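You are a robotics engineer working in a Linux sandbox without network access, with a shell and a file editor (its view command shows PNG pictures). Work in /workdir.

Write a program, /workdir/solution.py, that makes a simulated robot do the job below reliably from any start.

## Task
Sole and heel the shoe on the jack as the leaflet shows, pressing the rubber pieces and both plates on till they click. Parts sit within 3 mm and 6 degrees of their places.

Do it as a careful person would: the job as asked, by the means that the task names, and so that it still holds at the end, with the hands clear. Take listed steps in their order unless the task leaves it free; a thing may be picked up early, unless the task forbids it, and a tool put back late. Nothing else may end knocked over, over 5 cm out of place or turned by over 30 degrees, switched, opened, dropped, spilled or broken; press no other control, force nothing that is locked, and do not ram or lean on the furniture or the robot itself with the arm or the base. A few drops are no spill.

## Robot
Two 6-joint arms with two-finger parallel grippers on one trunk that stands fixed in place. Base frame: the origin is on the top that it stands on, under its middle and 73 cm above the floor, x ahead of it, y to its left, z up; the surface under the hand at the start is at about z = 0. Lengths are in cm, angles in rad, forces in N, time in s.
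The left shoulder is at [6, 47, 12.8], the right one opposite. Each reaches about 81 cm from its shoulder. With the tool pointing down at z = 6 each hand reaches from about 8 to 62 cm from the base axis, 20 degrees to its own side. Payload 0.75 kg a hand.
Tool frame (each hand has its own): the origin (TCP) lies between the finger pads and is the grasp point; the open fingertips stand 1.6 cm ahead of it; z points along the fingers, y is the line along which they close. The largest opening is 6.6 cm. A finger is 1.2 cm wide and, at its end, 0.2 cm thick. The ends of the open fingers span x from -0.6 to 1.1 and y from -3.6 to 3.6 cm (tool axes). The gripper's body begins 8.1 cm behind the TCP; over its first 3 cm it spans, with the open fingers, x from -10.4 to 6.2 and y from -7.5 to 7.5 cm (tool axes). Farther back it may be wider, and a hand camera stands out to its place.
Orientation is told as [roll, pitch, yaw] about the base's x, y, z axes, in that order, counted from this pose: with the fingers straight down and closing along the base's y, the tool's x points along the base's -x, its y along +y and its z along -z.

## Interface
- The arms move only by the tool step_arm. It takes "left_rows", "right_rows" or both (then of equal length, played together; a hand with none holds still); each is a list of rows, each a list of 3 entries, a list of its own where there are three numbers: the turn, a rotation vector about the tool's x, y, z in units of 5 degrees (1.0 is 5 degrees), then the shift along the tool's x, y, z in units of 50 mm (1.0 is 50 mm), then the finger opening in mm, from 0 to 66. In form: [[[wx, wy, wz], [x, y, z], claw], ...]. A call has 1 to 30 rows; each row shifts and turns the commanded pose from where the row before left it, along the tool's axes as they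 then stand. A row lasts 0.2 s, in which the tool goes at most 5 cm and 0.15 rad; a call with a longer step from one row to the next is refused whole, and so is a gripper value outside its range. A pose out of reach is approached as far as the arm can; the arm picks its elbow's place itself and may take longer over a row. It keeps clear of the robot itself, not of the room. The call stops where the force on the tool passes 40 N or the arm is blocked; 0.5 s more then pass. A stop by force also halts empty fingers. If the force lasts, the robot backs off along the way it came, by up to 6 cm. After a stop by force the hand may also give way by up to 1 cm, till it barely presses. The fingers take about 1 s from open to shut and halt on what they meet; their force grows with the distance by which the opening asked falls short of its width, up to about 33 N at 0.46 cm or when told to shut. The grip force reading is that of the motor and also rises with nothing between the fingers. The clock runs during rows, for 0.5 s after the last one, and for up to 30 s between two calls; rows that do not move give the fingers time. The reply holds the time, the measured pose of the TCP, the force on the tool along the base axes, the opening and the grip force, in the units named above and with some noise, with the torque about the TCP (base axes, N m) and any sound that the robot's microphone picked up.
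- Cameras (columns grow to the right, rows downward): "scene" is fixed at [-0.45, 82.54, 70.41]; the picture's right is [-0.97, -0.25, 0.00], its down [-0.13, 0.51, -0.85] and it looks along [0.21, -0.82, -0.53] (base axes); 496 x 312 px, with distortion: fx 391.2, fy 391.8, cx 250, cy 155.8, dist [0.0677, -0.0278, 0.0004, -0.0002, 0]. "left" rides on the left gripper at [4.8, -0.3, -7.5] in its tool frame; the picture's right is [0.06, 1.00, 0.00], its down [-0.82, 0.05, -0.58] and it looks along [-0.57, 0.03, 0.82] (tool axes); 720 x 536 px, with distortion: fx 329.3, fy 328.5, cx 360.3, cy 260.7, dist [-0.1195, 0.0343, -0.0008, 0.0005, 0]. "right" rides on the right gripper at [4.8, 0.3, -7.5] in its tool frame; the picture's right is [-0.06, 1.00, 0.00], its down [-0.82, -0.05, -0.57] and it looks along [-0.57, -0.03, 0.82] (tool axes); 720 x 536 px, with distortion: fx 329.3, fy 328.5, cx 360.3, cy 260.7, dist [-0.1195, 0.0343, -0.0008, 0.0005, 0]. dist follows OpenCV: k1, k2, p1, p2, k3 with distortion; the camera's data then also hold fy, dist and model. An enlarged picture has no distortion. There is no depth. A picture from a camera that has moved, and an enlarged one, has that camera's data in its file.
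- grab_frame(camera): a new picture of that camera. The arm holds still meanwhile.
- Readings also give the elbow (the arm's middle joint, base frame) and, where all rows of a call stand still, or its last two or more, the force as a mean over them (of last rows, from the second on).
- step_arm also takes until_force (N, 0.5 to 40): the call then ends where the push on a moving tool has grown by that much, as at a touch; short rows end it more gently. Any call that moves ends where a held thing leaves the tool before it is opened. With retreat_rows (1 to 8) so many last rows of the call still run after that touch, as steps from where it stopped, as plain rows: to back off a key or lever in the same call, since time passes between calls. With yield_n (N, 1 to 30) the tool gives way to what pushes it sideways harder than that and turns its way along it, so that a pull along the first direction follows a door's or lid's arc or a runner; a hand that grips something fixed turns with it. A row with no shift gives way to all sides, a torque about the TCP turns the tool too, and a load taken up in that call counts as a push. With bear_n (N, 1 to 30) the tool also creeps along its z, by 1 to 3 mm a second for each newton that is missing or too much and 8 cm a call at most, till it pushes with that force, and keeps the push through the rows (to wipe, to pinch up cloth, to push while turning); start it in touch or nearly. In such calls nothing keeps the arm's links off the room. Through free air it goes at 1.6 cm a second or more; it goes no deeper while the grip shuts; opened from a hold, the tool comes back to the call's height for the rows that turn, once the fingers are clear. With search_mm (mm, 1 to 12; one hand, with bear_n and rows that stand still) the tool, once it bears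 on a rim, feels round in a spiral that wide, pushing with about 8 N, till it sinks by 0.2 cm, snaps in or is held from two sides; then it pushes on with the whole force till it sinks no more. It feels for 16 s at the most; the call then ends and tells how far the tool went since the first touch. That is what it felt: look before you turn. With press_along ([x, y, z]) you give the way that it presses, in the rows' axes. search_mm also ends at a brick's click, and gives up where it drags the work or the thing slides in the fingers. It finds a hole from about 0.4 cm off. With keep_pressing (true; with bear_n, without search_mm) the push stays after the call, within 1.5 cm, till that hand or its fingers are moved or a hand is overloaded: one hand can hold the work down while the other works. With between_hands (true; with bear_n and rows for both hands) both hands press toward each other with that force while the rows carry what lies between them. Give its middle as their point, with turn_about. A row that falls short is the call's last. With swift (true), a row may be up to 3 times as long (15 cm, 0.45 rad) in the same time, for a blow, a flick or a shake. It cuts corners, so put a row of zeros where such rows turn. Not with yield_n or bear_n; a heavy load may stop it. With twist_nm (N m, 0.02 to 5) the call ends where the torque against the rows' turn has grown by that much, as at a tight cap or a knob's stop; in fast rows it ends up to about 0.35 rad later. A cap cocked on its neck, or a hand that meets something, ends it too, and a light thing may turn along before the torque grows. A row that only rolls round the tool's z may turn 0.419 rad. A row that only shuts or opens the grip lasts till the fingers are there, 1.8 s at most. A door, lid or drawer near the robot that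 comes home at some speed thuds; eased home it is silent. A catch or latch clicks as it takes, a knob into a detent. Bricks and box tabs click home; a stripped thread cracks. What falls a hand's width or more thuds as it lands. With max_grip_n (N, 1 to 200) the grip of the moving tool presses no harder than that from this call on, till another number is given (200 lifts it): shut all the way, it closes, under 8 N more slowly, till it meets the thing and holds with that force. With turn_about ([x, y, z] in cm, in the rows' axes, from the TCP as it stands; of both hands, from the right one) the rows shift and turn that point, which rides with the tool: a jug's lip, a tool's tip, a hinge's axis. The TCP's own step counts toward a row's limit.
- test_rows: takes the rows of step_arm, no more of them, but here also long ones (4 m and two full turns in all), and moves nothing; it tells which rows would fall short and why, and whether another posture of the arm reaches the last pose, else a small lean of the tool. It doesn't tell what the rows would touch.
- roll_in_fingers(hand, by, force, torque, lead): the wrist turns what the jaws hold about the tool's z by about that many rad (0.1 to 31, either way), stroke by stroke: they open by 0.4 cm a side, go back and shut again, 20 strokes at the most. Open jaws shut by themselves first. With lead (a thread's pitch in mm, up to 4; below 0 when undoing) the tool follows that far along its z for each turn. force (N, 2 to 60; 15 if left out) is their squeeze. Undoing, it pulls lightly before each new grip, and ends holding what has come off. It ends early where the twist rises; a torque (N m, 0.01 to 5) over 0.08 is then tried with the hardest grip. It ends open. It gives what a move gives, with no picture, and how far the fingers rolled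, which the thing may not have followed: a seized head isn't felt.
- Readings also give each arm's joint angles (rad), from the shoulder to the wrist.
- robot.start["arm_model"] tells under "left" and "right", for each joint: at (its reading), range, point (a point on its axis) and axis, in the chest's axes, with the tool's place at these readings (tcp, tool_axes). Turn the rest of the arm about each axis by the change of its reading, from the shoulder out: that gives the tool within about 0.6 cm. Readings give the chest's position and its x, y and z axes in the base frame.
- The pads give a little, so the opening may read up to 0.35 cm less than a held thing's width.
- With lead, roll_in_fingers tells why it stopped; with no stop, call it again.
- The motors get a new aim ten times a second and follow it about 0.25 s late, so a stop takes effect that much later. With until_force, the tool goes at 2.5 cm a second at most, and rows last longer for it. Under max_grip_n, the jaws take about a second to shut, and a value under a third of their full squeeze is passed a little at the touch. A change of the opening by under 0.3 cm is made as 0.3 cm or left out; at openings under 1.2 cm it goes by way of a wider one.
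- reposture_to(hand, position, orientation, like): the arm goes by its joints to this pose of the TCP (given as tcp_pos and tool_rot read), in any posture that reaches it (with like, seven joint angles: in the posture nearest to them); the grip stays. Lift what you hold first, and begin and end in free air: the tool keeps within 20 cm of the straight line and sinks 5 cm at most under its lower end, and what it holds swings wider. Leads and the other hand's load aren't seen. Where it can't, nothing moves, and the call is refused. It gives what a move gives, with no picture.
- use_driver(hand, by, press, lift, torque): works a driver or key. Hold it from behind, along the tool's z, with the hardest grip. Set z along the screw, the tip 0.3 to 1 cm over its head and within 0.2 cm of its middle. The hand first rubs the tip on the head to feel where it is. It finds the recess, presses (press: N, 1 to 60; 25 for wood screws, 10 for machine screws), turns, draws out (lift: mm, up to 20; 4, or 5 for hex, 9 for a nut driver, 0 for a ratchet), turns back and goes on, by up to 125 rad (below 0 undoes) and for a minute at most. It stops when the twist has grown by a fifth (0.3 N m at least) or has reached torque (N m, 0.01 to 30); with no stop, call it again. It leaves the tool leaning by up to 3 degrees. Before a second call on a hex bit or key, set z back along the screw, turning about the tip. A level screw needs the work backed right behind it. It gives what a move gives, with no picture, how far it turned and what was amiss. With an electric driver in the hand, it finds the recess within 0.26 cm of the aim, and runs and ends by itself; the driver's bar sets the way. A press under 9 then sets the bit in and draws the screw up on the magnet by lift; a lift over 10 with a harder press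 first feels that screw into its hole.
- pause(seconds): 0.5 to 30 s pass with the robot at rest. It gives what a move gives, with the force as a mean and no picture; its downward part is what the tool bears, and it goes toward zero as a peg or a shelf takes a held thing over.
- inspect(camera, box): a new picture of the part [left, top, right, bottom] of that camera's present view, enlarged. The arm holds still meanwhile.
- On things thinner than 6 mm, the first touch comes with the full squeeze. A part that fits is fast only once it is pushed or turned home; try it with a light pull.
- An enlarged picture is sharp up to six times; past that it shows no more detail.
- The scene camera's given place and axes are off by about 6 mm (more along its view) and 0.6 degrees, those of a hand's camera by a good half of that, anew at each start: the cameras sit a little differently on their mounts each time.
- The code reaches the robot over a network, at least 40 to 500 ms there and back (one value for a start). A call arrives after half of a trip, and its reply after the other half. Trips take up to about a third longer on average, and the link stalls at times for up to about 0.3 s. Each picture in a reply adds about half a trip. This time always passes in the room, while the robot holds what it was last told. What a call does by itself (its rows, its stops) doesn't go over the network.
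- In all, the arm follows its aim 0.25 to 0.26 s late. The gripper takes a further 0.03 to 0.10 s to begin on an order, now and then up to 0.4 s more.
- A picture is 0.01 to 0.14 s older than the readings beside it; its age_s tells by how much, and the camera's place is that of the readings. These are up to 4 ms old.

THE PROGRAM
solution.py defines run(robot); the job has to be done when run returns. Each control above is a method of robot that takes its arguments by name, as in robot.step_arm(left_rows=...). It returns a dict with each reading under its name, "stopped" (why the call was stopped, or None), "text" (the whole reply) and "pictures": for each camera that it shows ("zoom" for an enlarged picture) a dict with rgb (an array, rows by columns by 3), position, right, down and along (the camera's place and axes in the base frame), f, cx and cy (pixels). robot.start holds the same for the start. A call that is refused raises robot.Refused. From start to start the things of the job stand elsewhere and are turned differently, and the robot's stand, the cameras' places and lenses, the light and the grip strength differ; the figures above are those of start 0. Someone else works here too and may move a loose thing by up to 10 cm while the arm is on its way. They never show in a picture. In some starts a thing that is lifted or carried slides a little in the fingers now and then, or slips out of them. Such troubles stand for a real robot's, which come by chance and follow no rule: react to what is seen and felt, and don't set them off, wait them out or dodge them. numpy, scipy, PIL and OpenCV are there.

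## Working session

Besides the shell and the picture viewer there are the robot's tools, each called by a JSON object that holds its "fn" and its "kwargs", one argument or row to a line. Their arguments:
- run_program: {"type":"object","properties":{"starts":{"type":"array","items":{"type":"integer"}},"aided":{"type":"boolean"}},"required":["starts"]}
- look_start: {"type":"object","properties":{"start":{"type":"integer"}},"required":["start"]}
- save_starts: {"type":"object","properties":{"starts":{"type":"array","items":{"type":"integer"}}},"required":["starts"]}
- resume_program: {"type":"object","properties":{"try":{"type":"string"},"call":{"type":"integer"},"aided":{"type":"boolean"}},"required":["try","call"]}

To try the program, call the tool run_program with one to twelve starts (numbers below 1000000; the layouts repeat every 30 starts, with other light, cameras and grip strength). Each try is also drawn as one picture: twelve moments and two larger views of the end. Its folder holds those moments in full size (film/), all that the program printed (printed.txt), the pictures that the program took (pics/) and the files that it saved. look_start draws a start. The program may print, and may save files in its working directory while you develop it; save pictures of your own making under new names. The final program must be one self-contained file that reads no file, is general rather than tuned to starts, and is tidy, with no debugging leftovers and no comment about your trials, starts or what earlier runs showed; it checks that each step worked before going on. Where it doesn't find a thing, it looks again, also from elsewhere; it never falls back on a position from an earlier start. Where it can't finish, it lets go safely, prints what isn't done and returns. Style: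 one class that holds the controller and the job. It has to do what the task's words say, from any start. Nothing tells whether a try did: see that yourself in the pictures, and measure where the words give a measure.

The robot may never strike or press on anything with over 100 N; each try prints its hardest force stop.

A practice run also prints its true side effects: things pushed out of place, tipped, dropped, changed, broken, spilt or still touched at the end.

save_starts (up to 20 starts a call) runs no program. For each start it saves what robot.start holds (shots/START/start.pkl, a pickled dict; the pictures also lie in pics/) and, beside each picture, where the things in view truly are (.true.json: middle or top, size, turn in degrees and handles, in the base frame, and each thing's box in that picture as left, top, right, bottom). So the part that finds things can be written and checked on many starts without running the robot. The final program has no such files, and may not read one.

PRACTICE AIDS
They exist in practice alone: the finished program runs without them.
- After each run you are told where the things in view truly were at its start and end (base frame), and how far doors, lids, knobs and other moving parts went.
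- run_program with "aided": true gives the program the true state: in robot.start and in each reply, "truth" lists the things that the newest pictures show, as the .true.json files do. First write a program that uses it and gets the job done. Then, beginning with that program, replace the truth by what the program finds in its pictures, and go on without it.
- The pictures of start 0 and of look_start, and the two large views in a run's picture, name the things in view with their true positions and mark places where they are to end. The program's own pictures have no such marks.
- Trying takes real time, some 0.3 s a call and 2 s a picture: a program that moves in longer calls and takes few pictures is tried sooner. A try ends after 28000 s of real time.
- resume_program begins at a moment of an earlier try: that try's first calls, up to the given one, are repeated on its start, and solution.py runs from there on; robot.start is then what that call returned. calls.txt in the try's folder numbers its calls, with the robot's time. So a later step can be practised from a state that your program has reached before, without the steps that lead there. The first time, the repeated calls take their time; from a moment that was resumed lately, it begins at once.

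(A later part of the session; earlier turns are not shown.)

```bash
cd /workdir && cat src/d_control.py
```

```text
# ---------------------------------------------------------------------------- the robot at work

ERROR_SPREAD = np.r_[[0.035] * 6, [0.005] * 3, [0.08] * 3, [0.1] * 3]
SIGHTING_SPREAD = np.r_[[0.001] * 3, [0.025] * 3]
SWAY = 0.008
DETOUR = 1.2
ASIDES = [(0, 0), (0, 0), (0.16, 0), (-0.16, 0), (0, 0), (0, 0.16), (0, -0.16), (0, 0)]
TABLE = block(np.eye(4), (-60, -120, -50), (120, 120, 0))
SPOTS = [(18, 18), (40, 14), (42, 40), (22, 44), (26, -20), (26, -42),
         (30, 28), (40, -2), (13, 2), (13, -16), (36, -30), (32, 54), (10, 30), (48, 26)]


class Halt(Exception):
    """A move or a step could not be made."""


class Missing(Halt):
    """A thing is nowhere to be seen."""


class Cobbler:
    def __init__(self, robot):
        self.robot = robot
        self.arms = [self.new_arm("left", -1), self.new_arm("right", 1)]
        self.left, self.right = self.arms
        self.shoe = shift(25, 0, SEAT_HEIGHT)
        self.layers = [Record(part=SHOE, pose=SHOE.seat)]
        self.furniture = {"shoe": [block(np.eye(4), (15, -22, 0), (35, 25, 17))],
                          "leaflet": [block(np.eye(4), (46, -60, 0), (75, 12, 27))], "boards": [], "posts": []}
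        self.things = [Record(part=part, holds=holds_of(part, part.grips, part.bite), pose=None, last=None,
                              view=None, support=0.0, done=False) for part in LEAFLET_ORDER]
        self.sightings, self.hints, self.screens = [], [], []
        self.clicked = self.uncovered = False
        self.note(robot.start)

    def new_arm(self, name, side):
        """All that is known of an arm; mount is the camera's pose on its tool."""
        lens = self.robot.start["pictures"][name]
        return Record(name=name, side=side, lens=lens, mount=inv(tcp_of(self.robot.start, name) @ TIPS) @ camera_of(lens),
                      errors=np.zeros(15), aim=None, sense=np.ones(6), trim=np.zeros((2, 6)), caution=-0.2,
                      opening=OPEN, held=None, table=None)

    # ------------------------------------------------------------------------ where the arms are

    def note(self, reply):
        for arm in self.arms:
            arm.q = np.delete(reply[arm.name + "_joint angles"], 2)
            arm.read = tcp_of(reply, arm.name)
            arm.gap = reply[arm.name + "_opening"]
            arm.force = np.array(reply[arm.name + "_wrist_force"])
        return self.listen(reply)

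    def listen(self, reply):
        """A catch snaps as it takes and pops as it lets go."""
        for sound in re.findall("snap|click|pop", " ".join(re.findall("heard:.*", reply["text"]))):
            self.clicked = sound != "pop"
        return reply

    @staticmethod
    def corrected(side, q, errors, read=None):
        """The tool's pose with the errors of joints, hand and foot put right."""
        tcp = forward(side, q + errors[:6])
        if read is not None:
            tcp = tcp @ inv(forward(side, q)) @ read
        return shift(*errors[12:]) @ tcp @ TIPS @ shift(*errors[9:12]) @ turn(*errors[6:9])

    def tool(self, arm):
        return self.corrected(arm.side, arm.q, arm.errors, arm.read)

    def joints_for(self, arm, tool):
        errors = arm.errors
        tcp = shift(*-errors[12:]) @ tool @ inv(TIPS @ shift(*errors[9:12]) @ turn(*errors[6:9]))
        return inverse(arm.side, tcp) - errors[:6]

    def calibrate(self):
        """Find the arms' errors and the shoe's place from all sightings of the shoe."""
        def misses(values):
            shoe = shift(*values[30:33]) @ turn(z=values[33])
            errors = dict(zip((-1, 1), values[:30].reshape(2, 15)))
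            return np.concatenate([
                twist_between(self.corrected(s.side, s.q, errors[s.side], s.read) @ s.shoe, shoe, shoe[:3, 3])
                for s in self.sightings])

        trust = block_diag(*(inv(sighting.doubt) for sighting in self.sightings))
        values = np.r_[self.left.errors, self.right.errors, self.shoe[:3, 3], turn_of(self.shoe)[2]]
        usual = np.r_[np.zeros(30), values[30:32], SEAT_HEIGHT, values[33]]
        prior = np.diag(1 / np.r_[ERROR_SPREAD, ERROR_SPREAD, 10, 10, 0.15, 1] ** 2)
        for _ in range(2):
            miss = misses(values)
            rows = np.array([(misses(values + 1e-3 * step) - miss) / 1e-3 for step in np.eye(34)]).T
            values += np.linalg.solve(rows.T @ trust @ rows + prior, prior @ (usual - values) - rows.T @ trust @ miss)
        self.shoe = shift(*values[30:33]) @ turn(z=values[33])
        self.left.errors, self.right.errors = values[:30].reshape(2, 15)
        self.say("calibrate", np.abs(misses(values).reshape(-1, 6)).max(axis=0))

    # ------------------------------------------------------------------------ keeping clear

    def blocks(self, arm, but=None):
        """Everything that this arm must keep off, but for one thing."""
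        other = self.other(arm)
        upper, fore, tcp = links(other.side, other.q + other.errors[:6])
        found = [TABLE, block(upper, (-4, -5, 0), (7, 5, 33)), block(fore, (-4, -5, 0), (4, 5, 33)),
                 block(tcp, (-12, -8, -23), (7, 8, 2))]
        return found + self.standing(but)

    def standing(self, but=None):
        """What stands and lies on the table."""
        found = [block(np.eye(4), (-20, -5.5, 0), (5.5, 5.5, 80))]
        for side in (-1, 1):
            foot = shift(*shoulder(side)[:2])
            found += [block(foot, (-20, -9.5, 0), (9.5, 9.5, 2)), block(foot, (-6, -6, 0), (6, 6, 16))]
        for more in self.furniture.values():
            found += more
        for thing in self.things:
            if thing.pose is not None and thing is not but:
                found += blocks_of(thing.part, thing.pose)
        return found

    def other(self, arm):
        return self.left if arm is self.right else self.right

    def clearance(self, arm, q, blocks, opening=None, held=None, slack=0.0):
        """The least distance between the arm, with what it holds, and these blocks or itself.

        The fingers and the held part may come nearer than the rest by slack.
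        """
        upper, fore, _ = links(arm.side, q + arm.errors[:6])
        points = [BODY_BALLS[:, :3], both_fingers(FINGER_POINTS, arm.gap if opening is None else opening)]
        if held is not None:
            points.append(carry(held.pose, held.part.rim[::6]))
        points = carry(self.corrected(arm.side, q, arm.errors), np.vstack(points))
        room = gaps(blocks + [block(upper, (-2.5, -3.5, 0), (2.5, 3.5, 30))], points)
        room = np.minimum(room, tower_gaps(arm.side, points)) + slack
        room[:len(BODY_BALLS)] -= BODY_BALLS[:, 3] + slack
        limbs = gaps(blocks, np.vstack([carry(upper, ARM_BALLS[0]), carry(fore, ARM_BALLS[1])])) - ARM_RADIUS
        return min(room.min(), limbs.min(), guard_gap(arm.side, q) - arm.caution)

    def way_out(self, arm, q, blocks):
        """Nothing where the hand can rise freely from these joint angles, else a point beside them where it can."""
        tool = self.corrected(arm.side, q, arm.errors)

        def room(x, y):
            moves = [shift(x * k, y * k, 0.5) for k in (0.5, 1)] + [shift(x, y, z) for z in (4, 8, 12)]
            way = np.clip(self.joints_for(arm, moves @ tool), LOWEST, HIGHEST)
            return min([2.0] + [self.clearance(arm, via, blocks, held=arm.held) for via in way]) - 0.05 * np.hypot(x, y)

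        if tool[2, 3] > SEAT_HEIGHT - 3 or room(0, 0) > 0.5:
            return []
        asides = [(reach * np.cos(way), reach * np.sin(way)) for reach in (0, 4, 8) for way in np.arange(8) * np.pi / 4]
        return [self.joints_for(arm, shift(*max(asides, key=lambda aside: room(*aside)), 0.5) @ tool)]

    def route(self, arm, goal):
        """A short way to these joint angles, over raised points where need be."""
        blocks = self.blocks(arm)
        places = [self.corrected(arm.side, q, arm.errors)[:3, 3] for q in (arm.q, goal)]
        rooms = [self.clearance(arm, q, blocks, held=arm.held) for q in (arm.q, goal)]

        def raised(q, height):
            tool = self.corrected(arm.side, q, arm.errors)
            inward = unit((shoulder(arm.side) - tool[:3, 3]) * [1, 1, 0]) * (norm(tool[:3, 3] - shoulder(arm.side)) > 45)
            via = self.joints_for(arm, shift(*0.3 * max(height - 4, 0) * inward + [0, 0, height]) @ tool)
            via[[3, 5]] = np.where(np.abs(via - q) > 2, q, via)[[3, 5]]
            return np.clip(via, LOWEST, HIGHEST)

        def length(way):
            return sum(norm((b - a) * [40, 40, 25, 15, 20, 15]) for a, b in zip(way, way[1:]))

        @functools.cache
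        def shortfall(start, end):
            """How much room is lacking on one leg; the need for it grows with the distance from both ends."""
            worst = 0.0
            for q in np.linspace(start, end, int(length(np.array([start, end])) / 2.5) + 2)[1:]:
                place = self.corrected(arm.side, q, arm.errors)[:3, 3]
                need = min([2.5] + [room - 0.3 + 0.2 * norm(place - tip) for room, tip in zip(rooms, places)])
                worst = max(worst, need - self.clearance(arm, q, blocks, held=arm.held))
                if worst >= least:
                    break
            return worst

        def climbs(q):
            foot = [q] + self.way_out(arm, q, blocks)
            return [[q]] + [foot + [raised(foot[-1], height)] for height in (3, 7, 13, 20, 27)]

        def overhead(waist, roll):
            return np.r_[waist, -0.45, 1.45, 0, 1.7, roll]

        middle = (arm.q + goal) / 2
        crossings = [[], [overhead(middle[0], middle[5])]]
        crossings += [[overhead(waist, arm.q[5]), overhead(waist, goal[5])] for waist in (middle[0], middle[0] / 2, 0)]
        ways = [up + over + down[::-1] for up, down, over in itertools.product(climbs(arm.q), climbs(goal), crossings)]
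        best, least = None, 2.0
        for way in sorted(ways, key=length):
            legs = list(zip(map(tuple, way), map(tuple, way[1:])))
            if all(shortfall(*leg) < least for leg in legs):
                best, least = way, max(shortfall(*leg) for leg in legs)
            if least == 0:
                break
        self.say("      route", len(best or []), "%.2f" % least)
        if best is None:
            raise Halt(f"the {arm.name} arm has no free way")
        return best[1:]

    # ------------------------------------------------------------------------ moving

    def send(self, arm, rows, **options):
        """Play rows of (step, opening); false if they are stopped, after which the command is unknown."""
        rows = [[(turn_of(step) / np.radians(5)).tolist(), (step[:3, 3] / 5).tolist(), float(10 * opening)]
                for step, opening in rows]
        for first in range(0, len(rows), 30):
            try:
                reply = self.note(self.robot.step_arm(**{arm.name + "_rows": rows[first:first + 30]}, **options))
                stopped = reply["stopped"] or "out of reach" in reply["text"]
                arm.caution += 0.4 * ("robot's body" in reply["text"])
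            except self.robot.Refused as refusal:
                stopped = str(refusal)
            if stopped:
                arm.aim = None
            if arm.held is not None and ("left the tool" in str(stopped) or arm.gap < max(arm.held.gap - 0.8, 0.1)):
                raise Halt(f"the {self.lose(arm).part.name} has slipped out")
            if stopped:
                return False
        return True

    def lose(self, arm):
        """The held thing is out of the fingers, somewhere under where it was."""
        held, arm.held = arm.held, None
        held.thing.last = self.tool(arm) @ held.pose
        return held.thing

    def follow(self, arm, path, pace=4.0, sway=0.0, rest=0, learn=True):
        """Go through joint angles, with each joint commanded as far ahead as its friction needs.

        A slight sway about the tool's axis carries small moves through the dead band of the arm's own
        control. What a joint still trails by is learnt for the next move, unless the hand may be in touch.
        """
        known = arm.aim is not None
        q, aim, poses = arm.q, arm.aim if known else arm.q, []
        for goal in path:
            arm.sense = np.where(np.abs(goal - q) > [0.0008, 0.002, 0.002, 0.0008, 0.0008, 0.0008], np.sign(goal - q), arm.sense)
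            q, start = goal, aim
            aim = goal + lead(arm.side, goal, arm.sense) + np.where(arm.sense > 0, *arm.trim)
            for count in itertools.count(max(1, int(np.abs(aim - start).max() / 0.3))):
                leg = [forward(arm.side, between) for between in np.linspace(start, aim, count + 1)]
                steps = [inv(a) @ b for a, b in zip(leg, leg[1:])]
                if all(norm(step[:3, 3]) <= pace and norm(turn_of(step)) <= 0.125 for step in steps):
                    break
            poses += leg[1:] if poses else leg
        poses += poses[-1:] * rest
        for k in range(1, len(poses) - 1):
            poses[k] = poses[k] @ turn(z=sway * (-1) ** (len(poses) - k + 1))
        arm.aim = aim if known else None
        if not self.send(arm, [(inv(a) @ b, arm.opening) for a, b in zip(poses, poses[1:])]):
            return False
        if known and learn:
            branch = np.array([arm.sense > 0, arm.sense < 0]) | [True, False, False, True, True, True]
            arm.trim = np.clip(arm.trim + 0.7 * branch * (q - arm.q), -0.015, 0.015)
        return True

    def take_command(self, arm):
        """Give the arm a known command where it stands, in free air."""
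        aim = arm.q + lead(arm.side, arm.q, arm.sense)
        tcp = forward(arm.side, aim)
        try:
            self.note(self.robot.reposture_to(
                hand=arm.name, position=tcp[:3, 3].tolist(), like=np.insert(aim, 2, 0.0).tolist(),
                orientation=Rotation.from_matrix((tcp @ DOWN)[:3, :3]).as_euler("xyz").tolist()))
            arm.aim, arm.trim = aim, np.zeros((2, 6))
        except self.robot.Refused:
            arm.aim = None

    def travel(self, arm, goal):
        if arm.aim is None:
            self.take_command(arm)
        if not self.follow(arm, self.route(arm, goal), rest=1):
            raise Halt(f"the {arm.name} arm was stopped on its way")

    def park(self, arm):
        rest = np.r_[0.0, -0.45, 1.6, 0.0, 1.85, arm.q[5]]
        if np.abs(rest - arm.q).max() > 0.15:
            self.travel(arm, rest)

    def glide(self, arm, goal, pace=1.0, **options):
        """Move the tool along a straight line."""
        start = self.tool(arm)
        way = twist_between(start, goal, start[:3, 3])
        offset = arm.q - self.joints_for(arm, start)
        count = int(norm(way[3:]) / 1.5 + norm(way[:3]) / 0.15) + 1
        path = [self.joints_for(arm, twisted(start, way * (k + 1) / count, start[:3, 3])) + offset for k in range(count)]
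        if np.abs(np.diff([arm.q] + path, axis=0)).max() > 0.8:
            raise Halt(f"the {arm.name} wrist is at its limit")
        return self.follow(arm, path, pace, **options)

    def settle(self, arm, goal, pivot, tolerance, tries=8):
        """Correct the tool in small steps until its miss about pivot is within tolerance (a twist)."""
        for attempt in range(tries + 1):
            miss = twist_between(self.tool(arm), goal, pivot) / tolerance
            self.say("      settle", miss * tolerance, arm.sense)
            if np.abs(miss).max() < 1 or attempt == tries:
                return np.abs(miss).max()
            here = self.corrected(arm.side, arm.q, arm.errors)
            rows = np.array([twist_between(here, self.corrected(arm.side, arm.q + 1e-3 * step, arm.errors), pivot)
                             for step in np.eye(6)]).T * 1e3 / np.array(tolerance)[:, None]
            rows, wanted = np.vstack([rows, np.diag([90, 90, 40, 25, 25, 15])]), np.r_[miss, np.zeros(6)]
            for kept in ([1, 2], [1], []):
                # The shoulder and the elbow have much play, so they are reversed only where nothing else helps.
                onward = np.isin(np.arange(6), kept) * arm.sense
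                step = lsq_linear(rows, wanted, (np.where(onward > 0, 0, -1), np.where(onward < 0, 0, 1))).x
                if np.abs(miss - rows[:6] @ step).max() < 0.8:
                    break
            if not self.follow(arm, [arm.q + step], sway=SWAY, rest=2):
                raise Halt(f"the {arm.name} hand met something")

    def lower(self, arm, goal, insist=False):
        """Go gently down to a pose, or as far as the way is free; gives how far short the tool stays."""
        trim = arm.trim
        for _ in range(1 + insist):
            before = self.tool(arm)[2, 3] - goal[2, 3]
            self.glide(arm, goal, max(0.3, before / 6), sway=SWAY, rest=1, learn=False)
            short = self.tool(arm)[2, 3] - goal[2, 3]
            self.say("      lower", twist_between(self.tool(arm), goal, goal[:3, 3]), arm.force)
            if not 0.1 < short < 0.35:
                break
            arm.trim = trim + [[0, 0.003, 0, 0, 0, 0], [0] * 6]
        arm.trim = trim
        return short

    def relax(self, arm):
        """Command the hand to where it is, so that it no longer pushes."""
        self.follow(arm, [arm.q], learn=False)

    def grip(self, arm, opening, **options):
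        arm.opening = float(np.clip(opening, 0, OPEN))
        if abs(arm.opening - arm.gap) > 0.1 or options:
            self.send(arm, [(np.eye(4), arm.opening)], **options)

    # ------------------------------------------------------------------------ looking

    def photo(self, arm, around=None, bare=False):
        """A picture by the hand's camera, enlarged to some points if they are given."""
        height, width = arm.lens["rgb"].shape[:2]
        box = [0, 0, width, height]
        if around is not None:
            local = carry(inv(self.tool(arm) @ arm.mount), around)
            ray = np.clip(local[:, :2] / np.maximum(local[:, 2:], 0.5), -1.3, 1.3)
            square = np.square(ray).sum(axis=1, keepdims=True)
            ray *= 1 + arm.lens["dist"][0] * square + arm.lens["dist"][1] * square**2
            place = np.clip(ray * arm.lens["f"] + [arm.lens["cx"], arm.lens["cy"]], 0, box[2:])
            half = np.array(box[2:]) / 2 * np.clip(((np.ptp(place, axis=0) + 40) / box[2:]).max(), 0.25, 1.0)
            middle = np.clip((place.min(axis=0) + place.max(axis=0)) / 2, half, box[2:] - half)
            box = [int(round(value)) for value in np.r_[middle - half, middle + half]]
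        picture = self.listen(self.robot.inspect(camera=arm.name, box=box))["pictures"]["zoom"]
        tool = self.tool(arm)
        view = Record(arm=arm, q=arm.q, read=arm.read, tool=tool, pose=tool @ arm.mount, f=picture["f"],
                      centre=np.array([picture["cx"], picture["cy"]]), faint=2.0, table=arm.table,
                      shade=0.2 if around is None else 1.0,
                      image=cv2.GaussianBlur(picture["rgb"].astype(np.float32), (0, 0), 0.7),
                      hidden=np.zeros(picture["rgb"].shape[:2], np.uint8))
        if not bare:
            self.hide_fingers(view)
        return view

    def imagine(self, arm, tool):
        """What the camera would have in sight with the tool at this pose."""
        view = Record(arm=arm, tool=tool, pose=tool @ arm.mount, f=0.9 * arm.lens["f"],
                      centre=np.array([arm.lens["cx"], arm.lens["cy"]]),
                      hidden=np.zeros(arm.lens["rgb"].shape[:2], np.uint8))
        self.hide_fingers(view)
        if arm.held is not None:
            hide_part(view, arm.held.part, tool @ arm.held.pose)
        return view

    @staticmethod
    def hide_fingers(view):
        for hull in both_fingers(FINGER_HULL, view.arm.gap).reshape(2, -1, 3):
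            corners = project(view, carry(view.tool, hull)).astype(np.float32)
            hide(view, cv2.convexHull(corners)[:, 0], 3 + view.f / 120)
        height, width = view.hidden.shape
        cv2.rectangle(view.hidden, (0, 0), (width - 1, height - 1), 255, 8)

    def vantage(self, arm, target, distance, headings=None, aslant=0.0):
        """Joint angles from which the camera sees a point, nearly from above and without much travel."""
        blocks = self.blocks(arm)
        ray = arm.mount[:3, :3] @ unit(np.array([0, -0.35, 1]))
        options = []
        for yaw in np.arange(12) * np.pi / 6 if headings is None else headings:
            for pitch, roll in itertools.product(np.arange(-0.75, 0.8, 0.25), (0, -0.3, 0.3, -0.6, 0.6)):
                tool = turn(z=yaw) @ turn(y=pitch) @ turn(x=roll) @ DOWN
                sight = tool[:3, :3] @ ray
                tool[:3, 3] = target - distance * sight - tool[:3, :3] @ arm.mount[:3, 3]
                q = self.joints_for(arm, tool)
                if in_range(q, 0.05):
                    options.append((3 * (np.arccos(-sight[2]) - aslant) ** 2 + 0.08 * norm(q - arm.q), q, sight))
        for _, q, sight in sorted(options, key=lambda option: option[0]):
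            line = target - np.outer(np.arange(4, distance, 1.5), sight)
            if self.clearance(arm, q, blocks) > 2.0 and gaps(blocks, line).min() > 0.5:
                return q
        return None

    def mount_camera(self, arm):
        """Measure how the camera sits on the hand, by the fingers in its picture."""
        view = self.photo(arm, bare=True)
        fingers = find_fingers(view, view.tool, arm.gap)
        if fingers.support > 0.6:
            arm.mount = inv(fingers.pose) @ view.pose
            view.pose = view.tool @ arm.mount
        self.hide_fingers(view)
        return view, fingers.support > 0.6

    def seek_shoe(self, view, half, yaws):
        """Search a picture for the bare shoe, and calibrate the arms with it; false if it is not there."""
        guesses = [pose for height in (0, -1.5, 1.5)
                   for pose in sweep(view, SHOE, [shift(z=height) @ self.shoe @ SHOE.seat], half, yaws, 2)]
        spread = [0.06] * 3 + [2.0] * 3
        fits = [fit(view, SHOE, guess, spread, 1.2) for guess in guesses]
        best = fit(view, SHOE, max(fits, key=lambda result: result.support * result.seen).pose, spread, 0.5)
        if best.support < 0.6 or best.seen < 0.4:
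            return False
        shoe = best.pose @ inv(SHOE.seat)
        doubt = inv(best.information / 4 + np.diag([100, 100, 100, 0.1, 0.1, 0.1])) + np.diag(SIGHTING_SPREAD**2)
        self.sightings.append(Record(side=view.arm.side, q=view.q, read=view.read, shoe=inv(view.tool) @ shoe, doubt=doubt))
        if len(self.sightings) == 1:
            self.shoe = upright(shoe)
        self.calibrate()
        return True

    def find_shoe(self):
        for arm in self.arms:
            self.grip(arm, OPEN)
            self.park(arm)
        for arm, y in ((self.right, 0), (self.left, 6), (self.right, -10), (self.left, 15)):
            q = self.vantage(arm, np.array([25.0, y, 17.5]), 28, (0, np.pi), 0.2)
            if q is not None:
                self.travel(arm, q)
                view, _ = self.mount_camera(arm)
                self.shoe = shift(25, y, SEAT_HEIGHT)
                if self.seek_shoe(view, (14, 18), np.arange(0, 2 * np.pi, np.pi / 40)):
                    return
                self.park(arm)
        raise Halt("the shoe was not found")

    def learn_arms(self):
        """Let each arm look at the shoe from all round."""
        for arm in self.arms[::-1]:
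            self.park(self.other(arm))
            mounted, before = False, len(self.sightings)
            for k in (0, 1, 2, 3, 0.5, 2.5):
                if k % 1 and len(self.sightings) >= before + 3:
                    break
                self.furniture["shoe"] = self.shoe_blocks()
                target = carry(self.shoe, (-5 * np.cos(k * np.pi / 2), 0, 1.5))
                heading = turn_of(self.shoe)[2] + k * np.pi / 2
                q = self.vantage(arm, target, 21, (heading - 0.2, heading, heading + 0.2))
                if q is None:
                    continue
                self.travel(arm, q)
                view, mounted = (self.photo(arm), True) if mounted else self.mount_camera(arm)
                if mounted:
                    self.seek_shoe(view, (4, 4), np.arange(-0.16, 0.17, 0.04))
            if len(self.sightings) < before + 2:
                raise Halt(f"the {arm.name} hand could not see the shoe")
        self.furniture["shoe"] = self.shoe_blocks()

    def shoe_blocks(self):
        found = [block(self.shoe, (-12.6, -4.7, -SEAT_HEIGHT), (12.6, 4.7, 1.5 - SEAT_HEIGHT)),
                 block(self.shoe, (-11, -3, -SEAT_HEIGHT), (11, 3, -3))] + blocks_of(SHOE, self.shoe @ SHOE.seat, 7.5)
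        for pins, top in ((HEEL_PINS, HEEL_PIN_TOP), (TOE_PINS, TOE_PIN_TOP)):
            found.append(block(self.shoe, (*np.min(pins, axis=0) - PIN_RADIUS, 0), (*np.max(pins, axis=0) + PIN_RADIUS, top)))
        return found
```

```bash
cd /workdir && cat src/c_vision.py
```

```text
# ---------------------------------------------------------------------------- seeing


def project(view, points):
    local = carry(inv(view.pose), points)
    return view.centre + view.f * local[:, :2] / np.maximum(local[:, 2:], 0.5)


def pixels_at(image, places):
    places = np.clip(places, -1e4, 1e4).astype(np.float32).reshape(len(places), -1, 2)
    return cv2.remap(image, places, None, cv2.INTER_LINEAR, borderMode=cv2.BORDER_REPLICATE)


def in_sight(view, points):
    return pixels_at(view.hidden, project(view, points))[:, 0] == 0


def hide(view, polygon, margin):
    """Mark what lies behind a polygon of pixels, so that no edge is taken from there."""
    polygon = np.clip(polygon, -1e4, 1e4).astype(np.int32)
    cv2.fillPoly(view.hidden, [polygon], 255)
    cv2.polylines(view.hidden, [polygon], True, 255, 2 * int(margin))


def hide_part(view, part, pose):
    for z in (0.0, part.thick):
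        hide(view, project(view, carry(pose, part.rim + [0, 0, z])), 5)


def rim_edges(part, eye, f):
    """The edges of a part's rim that a camera at eye can tell apart, as (points, directions, weights)."""
    sight = eye - part.rim
    distance = norm(sight, axis=1)
    over = (sight * part.up).sum(axis=1) > part.thick / 2
    apart = (sight * part.out).sum(axis=1) / distance * part.thick * f / distance
    behind = apart > (4 if part.shiny else 0.7)
    crease = ~behind | (apart > 4)
    shares = (1.0, 0.4) if part.shiny else (0.3, 1.0)
    for shown, top, weight in ((crease, over, np.where(behind, shares[0], 1.0)), (behind, ~over, shares[1])):
        shown = shown & (part.weight > 0)
        yield (part.rim + np.outer(top, [0, 0, part.thick]))[shown], part.along[shown], (part.weight * weight)[shown]


def pin_edges(foot, top, eye):
    """The far half of a pin's blunt tip, and its two flanks under the taper."""
    away = unit((top - eye) * [1, 1, 0])
    across = np.cross(away, [0, 0, 1])
    angle = np.linspace(0, np.pi, 7)[:, None]
    yield (top + PIN_TIP * (np.cos(angle) * across + np.sin(angle) * away),
           np.cos(angle) * away - np.sin(angle) * across, np.ones(7))
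    drops = np.outer(np.arange(0.25, (top - foot)[2] - 0.1, 0.15), [0, 0, 1])
    for sign in (-1, 1):
        yield top + sign * PIN_RADIUS * across - drops, unit(drops), np.ones(len(drops))


def edges(part, eye, f):
    """All edges of a model for a camera at eye (in its frame): points, directions and weights."""
    found = [(part.marks, part.marks_along, np.ones(len(part.marks)))]
    if part.rim is not None:
        found = [(part.marks + [0, 0, part.thick * (eye[2] > 0)], *found[0][1:]), *rim_edges(part, eye, f)]
    for foot, top in part.pins:
        found += pin_edges(foot, top, eye)
    for piece, pose in part.pieces:
        points, along, weight = edges(piece, carry(inv(pose), eye), f)
        found.append((carry(pose, points), along @ pose[:3, :3].T, weight))
    return [np.concatenate(column) for column in zip(*found)]


def nearest_edges(view, points, along, reach):
    """For each model point, the image edge across it: normal, distance in pixels, strength."""
    place = project(view, points)
    way = unit(project(view, points + 0.01 * along) - place)
    normal = np.c_[way[:, 1], -way[:, 0]]
    steps = np.arange(-reach - 2, reach + 2.01, 0.5)
    lines = place[:, None] + steps[:, None] * normal[:, None]
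    strips = [pixels_at(view.image, lines + k * way[:, None]) for k in (-1.5, 0.0, 1.5)]
    slope = 2 * norm(gaussian_filter1d(sum(strips) / 3, 1.2, axis=1, order=1), axis=2)
    drift = norm(gaussian_filter1d(strips[2] - strips[0], 1.2, axis=1), axis=2) / 3
    peak = (slope > np.roll(slope, 1, axis=1)) & (slope >= np.roll(slope, -1, axis=1))
    peak &= (slope > view.faint) & (slope > 1.5 * drift) & (np.abs(steps) <= reach)
    peak &= pixels_at(view.hidden, lines) == 0
    merit = peak * np.sqrt(slope) * np.exp(-0.5 * (steps / (0.6 * reach)) ** 2)
    best, each = merit.argmax(axis=1).clip(1, len(steps) - 2), np.arange(len(points))
    before, at, after = (slope[each, best + k] for k in (-1, 0, 1))
    distance = steps[best] + 0.25 * (before - after) / np.minimum(before - 2 * at + after, -1e-6)
    found = merit.max(axis=1) > 0
    return normal, np.where(found, distance, 0.0), np.where(found, at, 0.0)


def fit(view, part, guess, spread, reach):
    """Pull a part's edges onto those of the picture.

    spread is how far off the guess may be (a twist), reach how far away in cm edges are sought.
    The result tells the pose, how well the picture fixes it, the share of the edges in sight
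    and the share of those that the picture bears out.
    """
    pose, prior = guess, np.diag(1 / np.square(spread))
    scale = view.f / max(norm(guess[:3, 3] - view.pose[:3, 3]), 5.0)
    finest = max(2.0, 0.04 * scale)
    widest = np.clip(reach * scale, finest, 30.0)
    for width in np.r_[widest, np.geomspace(widest, finest, 7), finest]:
        points, along, weight = edges(part, carry(inv(pose), view.pose[:3, 3]), view.f)
        points, along = carry(pose, points), along @ pose[:3, :3].T
        visible = in_sight(view, points)
        normal, distance, strength = nearest_edges(view, points, along, width)
        local = carry(inv(view.pose), points)
        depth = np.maximum(local[:, 2:], 0.5)
        pull = np.c_[normal, -(normal * local[:, :2] / depth).sum(axis=1)] * view.f / depth @ view.pose[:3, :3].T
        rows = np.c_[np.cross(points - pose[:3, 3], pull), pull]
        trust = visible * weight * np.minimum(strength / (3 * view.faint), 1) / (1 + (distance / (0.3 * width)) ** 2)
        trust /= (0.5 * width) ** 2
        information = rows.T @ (rows * trust[:, None])
        drawn = twist_between(pose, guess, pose[:3, 3])
        step = np.linalg.solve(information + prior, rows.T @ (trust * distance) + prior @ drawn)
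        pose = twisted(pose, step, pose[:3, 3])
    borne = (strength > 0) * np.exp(-np.square(distance / (0.5 * finest)))
    seen = (weight * visible).sum()
    return Record(pose=pose, information=information, seen=seen / weight.sum(),
                  support=(weight * visible * borne).sum() / max(seen, 1.0))


def direction_maps(image, blur, faint):
    """Twelve maps of how strongly the picture has an edge whose normal points each way."""
    gx, gy = (cv2.Sobel(image, -1, *order) / 8 for order in ((1, 0), (0, 1)))
    cos2, sin2 = (gx * gx - gy * gy).sum(axis=2), 2 * (gx * gy).sum(axis=2)
    power = np.hypot(cos2, sin2) + 1e-9
    gain = np.minimum(np.sqrt(power) / faint, 1) / power
    cos2, sin2 = (cv2.GaussianBlur(channel * gain, (0, 0), blur) for channel in (cos2, sin2))
    return [cos2 * float(np.cos(2 * a)) + sin2 * float(np.sin(2 * a)) for a in np.arange(12) * np.pi / 12]


def best_shifts(maps, places, kinds, weights, size):
    """Score of a template at each of size (columns, rows) shifts; places count from the maps' corner."""
    total = np.zeros(size[::-1], np.float32)
    for (x, y), kind, weight in zip(np.round(places).astype(int), kinds, weights):
        cv2.scaleAdd(maps[kind][y:y + size[1], x:x + size[0]], float(weight), total, total)
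    return total


def tone(colours):
    """Redness, blueness and brightness, such that a colour cast or an exposure only shifts them."""
    red, green, blue = np.moveaxis(np.log(colours + 8), -1, 0)
    return np.stack([red - green, blue - green, green], axis=-1)


def likeness(view, part, colours):
    """How near some colours are to a part's, from 0 to 1; in a close view the hand may shade it."""
    if part.colour is None or view.table is None:
        return np.ones(colours.shape[:-1], np.float32)
    mean, spread = part.colour
    miss = tone(colours) - view.table - mean
    miss -= np.clip(miss[..., 2:] / SHADE[2], 0, view.shade) * SHADE
    return (1 + np.square(miss / spread).sum(axis=-1) / 8) ** -2


def plan_maps(view, part, sheet, shape):
    """The picture laid out on a plane: its direction maps, and last its likeness to a part's colour."""
    local = (inv(view.pose) @ sheet)[:3, [0, 1, 3]]
    warp = np.array([[view.f, 0, view.centre[0]], [0, view.f, view.centre[1]], [0, 0, 1]]) @ local
    finer = view.f * norm(sheet[:3, 0]) / norm(local @ [shape[0] / 2, shape[1] / 2, 1])
    flags = cv2.INTER_LINEAR | cv2.WARP_INVERSE_MAP
    image = cv2.warpPerspective(cv2.GaussianBlur(view.image, (0, 0), 0.4 * finer), warp, shape, flags=flags)
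    blind = cv2.warpPerspective(view.hidden, warp, shape, flags=flags, borderValue=255) > 0
    blind |= np.add.outer(local[2, 1] * np.arange(shape[1]), local[2, 0] * np.arange(shape[0])) + local[2, 2] < 1
    blind = cv2.dilate(blind.astype(np.uint8), np.ones((3, 3))) > 0
    maps = direction_maps(image, 1.0, 2.5 * view.faint) + [likeness(view, part, image)]
    return [np.where(blind, 0.2, layer).astype(np.float32) for layer in maps]


def sweep(view, part, planes, half, yaws, count, lie=np.eye(4)):
    """The likeliest poses of a part that lies on one of some planes, up to half = (x, y) from its origin."""
    scale = min(30 / part.size, 6.0)
    border = int(part.size * scale) + 3
    size = np.round(2 * np.array(half) * scale).astype(int) + 1
    picks = np.searchsorted(np.cumsum(part.weight), (np.arange(48) + 0.5) / 48 * part.weight.sum())
    every = len(part.marks) // 16 + 1
    points = carry(lie, np.vstack([part.rim[picks], part.marks[::every]]) + [0, 0, part.thick])
    along = carry(lie, np.vstack([part.along[picks], part.marks_along[::every]]))
    inner = carry(lie, part.inner)
    weights = np.r_[np.full(len(points), 1 / len(points)), np.full(len(inner), 0.6 / len(inner))]
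    found = []
    for plane in planes:
        sheet = plane @ shift(*-np.array(half) - border / scale, points[:, 2].mean()) @ np.diag([1 / scale] * 3 + [1])
        maps = plan_maps(view, part, sheet, tuple(int(n) for n in size + 2 * border))
        if maps[12].max() < 0.25:
            continue
        for yaw in yaws:
            kinds = np.round((np.arctan2(along[:, 1], along[:, 0]) + yaw) * 12 / np.pi + 6).astype(int) % 12
            places = carry(turn(z=yaw), np.vstack([points, inner]))[:, :2] * scale + border
            score = best_shifts(maps, places, np.r_[kinds, [12] * len(inner)], weights, size)
            for _ in range(count):
                _, value, _, place = cv2.minMaxLoc(score)
                found.append((value, plane @ shift(*np.array(place) / scale - half) @ turn(z=yaw) @ lie))
                cv2.circle(score, place, int(1.5 * scale), -1.0, -1)
    kept = []
    for _, pose in sorted(found, key=lambda entry: -entry[0]):
        if all(departure(part, pose, other) > 0.45 * part.size for other in kept):
            kept.append(pose)
            if len(kept) == count:
                break
    return kept


def departure(part, pose, other):
    """How far any point of a part's rim lies from where it would at another pose that looks the same."""
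    rim = part.rim[::8]
    return min(norm(carry(pose @ twin, rim) - carry(other, rim), axis=1).max() for twin in part.twins)


def judge(view, part, guess, spread, reach):
    """A fit with its merit: how well edges and colour speak for the part being there."""
    result = fit(view, part, guess, spread, reach)
    inner = carry(result.pose, part.inner)
    shown = in_sight(view, inner)
    colour = np.median(likeness(view, part, pixels_at(view.image, project(view, inner))[shown, 0])) if shown.any() else 0
    result.colour = colour
    result.merit = result.support * colour**0.3 * min(1.0, 0.4 + 0.75 * result.seen) * (result.seen > 0.3)
    return result


def search(view, part, planes, half, count=4, lies=None):
    """Fits of a part, at any yaw, on some planes; the best comes first."""
    yaws = np.arange(0, 2 * np.pi, 0.09)
    guesses = [pose for lie in lies or part.lies for pose in sweep(view, part, planes, half, yaws, count, lie)]
    results = [judge(view, part, guess, [0.12] * 3 + [0.8] * 3, 0.3 + 0.06 * part.size) for guess in guesses]
    return sorted(results, key=lambda result: -result.merit)


def finger_model(opening):
    points = np.vstack([np.linspace(start, end, count + 2)[1:-1] for start, end, count in FINGER_EDGES])
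    along = np.vstack([np.tile(unit(np.subtract(end, start)), (count, 1)) for start, end, count in FINGER_EDGES])
    return sketch(both_fingers(points, opening), both_fingers(along, 0))


def find_fingers(view, tool, opening):
    """Where the fingers are in a picture, as a fit of the tool frame."""
    model = finger_model(opening)
    points, along = model.marks, model.marks_along
    place = project(view, carry(tool, points))
    way = project(view, carry(tool, points + 0.01 * along)) - place
    kinds = np.round(np.arctan2(way[:, 1], way[:, 0]) * 12 / np.pi + 6).astype(int) % 12
    span = int(0.14 * view.f)
    maps = [np.pad(layer, 400) for layer in direction_maps(view.image, 2.0, 6 * view.faint)]
    score = best_shifts(maps, place + 400 - span, kinds, np.ones(len(kinds)), np.array([2 * span + 1] * 2))
    aside = (np.array(cv2.minMaxLoc(score)[3]) - span) / view.f * 9.5
    guess = shift(*view.pose[:3, :2] @ aside) @ tool
    fits = [fit(view, model, shift(*ahead * view.pose[:3, 2]) @ guess, [0.008] * 3 + [0.4] * 3, 0.3)
            for ahead in (0.0, -0.5, 0.5)]
    return max(fits, key=lambda result: result.support)


def polish(view, part, best, spread):
    """Jolt a fit in turn along each of its freedoms, to free it from edges that are not the part's."""
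    for _ in range(4):
        middle = best.pose[:3, 3]
        ray, axes = middle - view.pose[:3, 3], best.pose[:3, :3].T
        jolts = [np.r_[0, 0, 0, way] for way in (0.1 * part.size * axes[0], 0.2 * axes[1], 0.04 * ray)]
        jolts += [np.r_[0.15 * axis, 0, 0, 0] for axis in axes[:2]]
        tried = [judge(view, part, twisted(best.pose, sign * jolt, middle), spread, 0.15 + 0.04 * part.size)
                 for jolt in jolts for sign in (1, -1)]
        before, best = best, max(tried + [best], key=lambda result: result.merit)
        if best.merit < before.merit + 0.02:
            break
    return best


def recognise(view, part, guess, half):
    """The best fit of a part near where it was last seen, also if it now leans or lies otherwise."""
    spread, place = [0.12] * 3 + [0.6] * 3, shift(*guess[:3, 3])
    guesses = [guess] + sweep(view, part, [guess], (half, half), np.arange(-0.2, 0.21, 0.08), 3)
    guesses += [pose @ turn(z=np.pi) for pose in guesses if part is PAD]
    results = [judge(view, part, pose, spread, 0.3 + 0.06 * part.size) for pose in guesses]
    leaning = [place @ turn(lean * np.cos(way), lean * np.sin(way)) for lean, step in ((0.3, 1.05), (0.65, 0.7))
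               for way in np.arange(0, 6.2, step)]
    for planes in ([place, shift(z=-1.2) @ place], leaning, None):
        best = polish(view, part, max(results, key=lambda result: result.merit), spread)
        if best.merit > 0.66 or planes is None:
            return best
        results = [best] + search(view, part, planes, (half, half), 5)


def absorb(thing, view, result):
    """Take a fit as a thing's pose, bettered by what earlier views told unless it has moved since."""
    pose, middle = result.pose, result.pose[:3, 3]
    ray = middle - view.pose[:3, 3]
    doubt = inv(result.information / 10 + np.diag([20.0] * 3 + [1.0] * 3)) + np.diag([0.012**2] * 3 + [0.0] * 3)
    doubt[3:, 3:] += np.outer(ray, ray) * (0.012 if thing.part is not SHANK else 0.02) ** 2
    if thing.view is not None:
        earlier = min((thing.pose @ twin for twin in thing.part.twins), key=lambda other: norm(other - pose))
        miss = twist_between(pose, earlier, middle)
        moved = min(norm(view.q - thing.view.q), 2.0) if view.arm is thing.view.arm else 2.0
        both = inv(doubt + thing.doubt + np.diag([(0.002 + 0.003 * moved) ** 2] * 3 + [(0.015 + 0.12 * moved) ** 2] * 3))
        if miss @ both @ miss < 30:
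            pose, doubt = twisted(pose, doubt @ both @ miss, middle), doubt - doubt @ both @ doubt
    thing.pose, thing.doubt, thing.view = pose, doubt, view
```

```bash
cd /workdir && cat src/e_job.py && cat src/x_first.py && cat lg.sh ed.py
```

```text
    # ------------------------------------------------------------------------ finding the things

    def go_look(self, arm, target, distance, headings=None, aslant=0.0):
        """Bring a hand's camera to look at a point; false if it cannot get there."""
        self.park(self.other(arm))
        q = self.vantage(arm, np.array(target, float), distance, headings, aslant)
        if q is not None:
            self.grip(arm, OPEN)
            self.travel(arm, q)
        return q is not None

    def find_leaflet(self):
        stands = [shift(x, -22) @ turn(z=yaw) for x in np.arange(45, 69, 3) for yaw in np.arange(-2.0, -1.1, 0.14)]
        for y in (-26, -12, -38):
            if self.go_look(self.right, (46, y, 9), 42, (0.0,), 0.8):
                view = self.photo(self.right)
                guesses = sweep(view, LEAFLET, [stand @ LEAFLET_FACE for stand in stands], (26, 0.5), (0.0,), 5)
                best = max((fit(view, LEAFLET, guess, [0.01, 0.01, 0.1, 2.5, 2.5, 0.3], 1.5) for guess in guesses),
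                           key=lambda result: result.support * min(result.seen, 0.6))
                self.say("leaflet", best.support, best.seen, (best.pose @ inv(LEAFLET_FACE))[:3, 3], np.degrees(turn_of(best.pose @ inv(LEAFLET_FACE))))
                if best.support > 0.55 and best.seen > 0.3:
                    self.furniture["leaflet"] = [block(best.pose, (-21.5, -14.5, -10), (21.5, 14.5, 0.5))]
                    self.screens.append(carry(best.pose, LEAFLET.rim))
                    return

    def table_view(self, arm, around=None):
        """A picture in which the shoe, its jack and the leaflet are blanked out."""
        view = self.photo(arm, around)
        top = carry(self.shoe @ SHOE.seat, SHOE.rim[::4])
        for screen in self.screens + [np.vstack([top, top * [1, 1, 0] + [0, 0, 1.5]])]:
            if carry(inv(view.pose), screen)[:, 2].min() > 1:
                hide(view, cv2.convexHull(project(view, screen).astype(np.float32))[:, 0], 3)
        return view

    def survey(self, spots):
        """Look down at some places of the table, and keep what may be parts as hints."""
        views = []
        for spot in spots:
            for arm in self.arms if spot[1] > 0 else self.arms[::-1]:
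                if self.go_look(arm, (*spot, 1.0), 34, (0.0, np.pi)):
                    views.append((spot, self.table_view(arm)))
                    break
        grid = np.array([(x, y, 0.0) for x in range(8, 50, 2) for y in range(-56, 58, 2)])
        for arm in self.arms:
            tones = [tone(pixels_at(view.image, project(view, grid))[in_sight(view, grid), 0])
                     for _, view in views if view.arm is arm]
            if arm.table is None and tones:
                arm.table = np.median(np.vstack(tones), axis=0)
        kinds = {thing.part.name: thing.part for thing in self.things if not thing.done}
        for spot, view in views:
            view.table = view.arm.table
            for part in kinds.values():
                self.hints += [Record(part=part, pose=result.pose, merit=result.merit)
                               for result in search(view, part, [shift(*spot, 1.2)], (22, 33))
                               if result.merit > 0.35 and result.pose[0, 3] > 2]
        self.assign()
        return views

    def assign(self):
        """Give each thing that is missing the best hint that no other thing accounts for."""
        def accounts_for(thing, hint):
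            inner = carry(hint.pose, hint.part.inner)
            if thing.part.name == hint.part.name and hint.part is not OUTSOLE:
                return norm(thing.pose[:2, 3] - hint.pose[:2, 3]) < 2.5 or under(thing.part, thing.pose, inner).mean() > 0.3
            return under(thing.part, thing.pose, inner, 0.3).mean() > 0.7 and (hint.merit < 0.7 or hint.part.colour is thing.part.colour)

        for hint in sorted(self.hints, key=lambda hint: -hint.merit - 0.3 * (hint.part is OUTSOLE)):
            known = [thing for thing in self.things if thing.pose is not None]
            wanted = [thing for thing in self.things if thing.pose is None and thing.part.name == hint.part.name]
            if wanted and not any(accounts_for(thing, hint) for thing in known):
                wanted[0].pose, wanted[0].view = hint.pose, None
                self.say("assign", hint.part.name, "%.2f" % hint.merit, hint.pose[:3, 3], "%.0f" % np.degrees(slant(hint.pose)))

    def find_boards(self, views):
        """The boards that the parts lie on, with their posts, are things to keep clear of."""
        results = [result for spot, view in views for result in search(view, BOARD, [shift(*spot)], (22, 22))]
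        boards = []
        for result in sorted(results, key=lambda result: -result.merit):
            if result.merit > 0.45 and all(norm(result.pose[:3, 3] - board[:3, 3]) > 17.5 for board in boards):
                boards.append(shift(z=-result.pose[2, 3]) @ upright(result.pose))
                self.say("board", result.merit, result.pose[:3, 3])
        self.furniture["boards"] = [block(board, (-14, -9, 0), (14, 9, BOARD.thick)) for board in boards[:2]]
        for board in boards[:2]:
            ways = [board, board @ turn(z=np.pi)]
            fits = [[fit(view, POSTS, way, [0.01, 0.01, 0.03, 0.3, 0.3, 0.2], 0.5) for _, view in views] for way in ways]
            merits = [sum(one.support * one.seen for one in way) / (0.3 + sum(one.seen for one in way)) for way in fits]
            self.say("posts", merits)
            if max(merits) > 0.3:
                self.furniture["posts"] += [block(ways[np.argmax(merits)], (a, b, 0), (c, d, top))
                                            for a, b, c, d, top in SOLE_POSTS]



import sys; sys.path.insert(0,'/workdir')
import hook,traceback
def run(robot):
    c=hook.wrap(Cobbler,globals())(robot);c.upto=11;bad=[]
    try:
        if not c.resumed: c.get_ready()
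        else: c.upto=11;exec(c.extra)
        for k,t in enumerate(c.things[:c.upto]):
            if t.done or (3<=k<=8 and any(3<=b<=8 for b in bad)) or 2 in bad: continue
            try: c.fit_on(t)
            except Exception: hook.log(traceback.format_exc());bad.append(k);c.halts=0;c.recover()
        c.checkpoint('end')
        c.recover();[c.park(a) for a in c.arms]
        print('finished' if not bad else ('failed',bad))
    except Exception: hook.log(traceback.format_exc());print('crashed',bad)
    finally: c.save()
#!/bin/bash
# lg.sh run from_call to_call [exclude]
awk -v a=$2 -v b=$3 '{ if (match($0,/\[[0-9]+ /)) {n=substr($0,RSTART+1,RLENGTH-2)+0}; if (n>=a && n<=b) print }' /workdir/runs/$1/log.txt | grep -Ev "${4:-   now|  settle}" | sed -E 's/ t=[0-9.]+( r=[0-9]+)?//; s/ +/ /g; s/\b0\./\./g; s/([0-9]\.[0-9]{3})[0-9]+/\1/g; s/(\.[0-9]{3})[0-9]+/\1/g' | cut -c1-200
def sub(path,old,new,count=1):
    path='/workdir/src/'+path;s=open(path).read();assert s.count(old)>=1,(path,old);open(path,'w').write(s.replace(old,new,count))
def between(path,a,b,new):
    path='/workdir/src/'+path;s=open(path).read();i=s.index(a);j=s.index(b,i);open(path,'w').write(s[:i]+new+s[j:])
A,B,C,D,E,F='a_base.py','b_shapes.py','c_vision.py','d_control.py','e_job.py','e_job2.py'
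```

```bash
cd /workdir && cat src/a_base.py | sed -n 1,185p | grep -v '^$' | cut -c1-170 | grep -nE "^def |^class |^[A-Z_]+ =|\"\"\"" | head -90; cat hook.py; nproc; free -g | head -2
```

```text
1:"""Sole and heel the shoe on the jack, in the order of the leaflet.
6:"""
19:def shift(x=0.0, y=0.0, z=0.0):
23:def turn(x=0.0, y=0.0, z=0.0):
27:def turn_of(pose):
29:def carry(pose, points):
31:def twisted(pose, twist, pivot):
33:def twist_between(start, end, pivot):
36:def slant(pose):
37:    """Angle between a frame's z and the vertical."""
39:def upright(pose):
41:def unit(vectors):
45:DOWN = np.diag([-1.0, 1.0, -1.0, 1.0])
46:TIPS = shift(0.4, 0.0, 1.6)
48:LOWEST = np.array([-1.9, -1.5, 0.5, -2.9, 0.2, -2.95])
49:HIGHEST = np.array([1.9, 1.15, 2.85, 2.9, 2.1, 2.95])
50:OPEN = 6.6
51:def shoulder(side):
53:def links(side, q):
54:    """Frames of the upper arm, the forearm and the TCP; side is +1 right, -1 left."""
59:def forward(side, q):
61:def inverse(side, tcp):
62:    """Joint angles for one or many TCP poses, elbow up; a pose that is too far gives an elbow out of range."""
73:def in_range(q, margin=0.0):
75:def strain(q):
76:    """A cost for postures that are stretched or near the wrist's dead point."""
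79:def lead(side, q, sense):
80:    """How far each joint's command must run ahead to overcome weight and friction."""
85:def tcp_of(reply, name):
89:def camera_of(picture):
94:def both_fingers(points, opening):
95:    """Points given for one finger, with y counted outward from its pad, on both fingers."""
98:FINGER_EDGES = [((0.5, 0, 0), (-0.5, 0, 0), 8), ((-0.5, 0, 0), (-2.156, 0.46, -4.6), 30),
100:FINGER_HULL = [(0.5, 0, 0), (-0.5, 0, 0), (0.5, 0.17, 0), (-2.8, 0.5, -6), (1.02, 1.35, -2.6),
102:FINGER_POINTS = [(x * (0.5 + 0.35 * d), y * (0.2 + 0.42 * d) + 0.08 * d * (1 - y), -d)
104:BODY_BALLS = np.array([(0, y, -10.8, 2.4) for y in (-5.7, -2, 2, 5.7)]
107:ARM_BALLS = [np.array([(0, 0, z) for z in (18, 24, 30)]),
109:ARM_RADIUS = 3.6
110:GUARD_BALLS = np.array([(0, y, z, radius) for z, radius in ((-9, 4.9), (-0.8, 2.0)) for y in (-3.3, 3.3)])
111:def block(pose, low, high):
112:    """An obstacle: the box between two corners that are given in the frame of pose."""
115:def gaps(blocks, points):
116:    """Distance of each point from the nearest block, negative inside."""
122:def tower_gaps(side, points):
123:    """Distance of each point from the hull round an arm's waist and shoulder."""
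126:def guard_gap(side, q):
127:    """How far the hand is from where the robot refuses to bring it nearer to the arm's own foot."""
"""dev only: logging wrapper around the solution's class"""
import pickle,time,numpy as np,cv2,os,json,traceback,sys
np.set_printoptions(precision=3,suppress=True,linewidth=200)
def log(*a):
    with open('log.txt','a') as f: print(*a,file=f)
def pack(view):
    d=dict(vars(view));a=d.pop('arm');d['armname']=a.name;d['gap']=a.gap;d['mount']=a.mount;d['table']=a.table;d['held']=None if a.held is None else (a.held.part.name,a.held.pose)
    d['image']=None;d['hidden']=None
    return d
class Spy:
    def __init__(s,robot): s._r=robot;s.calls=0;s.time=0;s.pic=None;s.truth=robot.start.get('truth');s.start=robot.start;s.Refused=robot.Refused;s.npic=0
    def __getattr__(s,n):
        f=getattr(s._r,n)
        def g(**k):
            s.calls+=1
            o=f(**k)
            s.time=o.get('time',s.time)
            if o.get('pictures'): s.pic=list(o['pictures'].values())[0];s.npic+=1
            if o.get('truth'): s.truth=o['truth']
            extra=[l for l in o['text'].split('\n') if not l.startswith(('time','left_','right_','chest')) and 'joints allow' not in l]
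            if extra and n not in('inspect','grab_frame'): log(f'   [{s.calls} t={s.time}]',n,extra)
            return o
        return g
def shared(G):
    return {**{f'p{k}':p for k,p in enumerate(G['LEAFLET_ORDER'])},'shoe':G['SHOE'],'board':G['BOARD']}
def patch(s,G):
    for t in s.things:
        t.holds=G['holds_of'](t.part,t.part.grips,t.part.bite)
        for k,v in dict(last=None,support=0.).items(): vars(t).setdefault(k,v)
    for a in s.arms: vars(a).setdefault('caution',.3)
    vars(s).setdefault('uncovered',False);vars(s).setdefault('clicked',False)
    if 'layers' not in vars(s):
        s.layers=[G['Record'](part=p,pose=m) for p,m in [(G['SHOE'],G['SHOE'].seat)]+s.placed if not p.sunk]
        s.sightings=[x for x in s.sightings if x.load==0]
        for x in s.sightings: x.side=x.arm.side
        s.say=lambda *a:None;s.calibrate();del s.say
        for t in s.things:
            if t.done: t.pose=s.shoe@t.part.seat
    if 'posts' not in s.furniture:
        B=s.furniture['boards'];s.furniture['boards']=[b for b in B if b[1][0]>10];s.furniture['posts']=[b for b in B if b[1][0]<10]
def wrap(cls,G):
    class Dev(cls):
        def __init__(s,robot):
            s.views=[];s.t0=time.time();spy=Spy(robot)
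            if 'left' in robot.start.get('pictures',{}) and robot.start['time']<.1: super().__init__(spy);s.resumed=False;return
            import glob
            tag=os.getcwd().split('_start')[1].split('_')[0];src=[l.split() for l in open('/workdir/resume.txt') if l.split()[0].split('_start')[1].split('_')[0]==tag][-1];s.extra=' '.join(src[2:])
            U=pickle.Unpickler(open(f'/workdir/runs/{src[0]}/ck_{src[1]}.pkl','rb'));S=shared(G)
            U.persistent_load=lambda k:S.get(k)
            d=U.load();spy.calls=d.pop('calls');vars(s).update(d);s.robot=spy;s.resumed=True
            patch(s,G)
            s.note(robot.start)
        def checkpoint(s,tag=''):
            s.note(s.robot.pause(seconds=.5)) if tag=='pause' else None
            d={k:v for k,v in vars(s).items() if k not in('robot','views','t0','assembly','resumed','extra')};d['calls']=s.robot.calls
            ids={id(v):k for k,v in shared(G).items()};ids.update({id(t.holds):'x' for t in s.things});keep={id(a.lens['rgb']) for a in s.arms}
            P=pickle.Pickler(open(f'ck_{s.robot.calls}.pkl','wb'))
            P.persistent_id=lambda o:ids.get(id(o)) or ('x' if isinstance(o,np.ndarray) and o.size>100000 and id(o) not in keep else None)
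            P.dump(d);s.say('CHECKPOINT',s.robot.calls,tag)
        halts=0;most=4
        def say(s,*a):
            log(f'[{s.robot.calls} t={s.robot.time:.0f} r={time.time()-s.t0:.0f}]',*a)
            s.halts=0 if a[0]=='CHECKPOINT' else s.halts+(a[0]=='HALT')
            if s.halts>s.most: raise RuntimeError('dev: too many halts')
        def photo(s,*a,**k):
            v=super().photo(*a,**k);v.n=len(s.views);v.rgb=s.robot.pic['rgb'];v.truth=s.robot.truth;v.call=s.robot.calls
            d=pack(v);d['shoe']=s.shoe;d['placed']=[([id(q) for q in G['LEAFLET_ORDER']].index(id(l.part)),l.pose) for l in s.layers[1:]];d['things']=[t.pose for t in s.things];s.views.append(d);return v
        def fit_on(s,thing):
            s.checkpoint(thing.part.name);return super().fit_on(thing)
        def save(s):
            st=dict(shoe=s.shoe,arms=[{k:v for k,v in vars(a).items() if k not in('held','local')} for a in s.arms],sightings=[{**vars(x),'arm':None} for x in s.sightings])
            pickle.dump((s.views,st),open('views.pkl','wb'))
    return Dev
2
               total        used        free      shared  buff/cache   available
Mem:               3           0           3           0           0           3
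```

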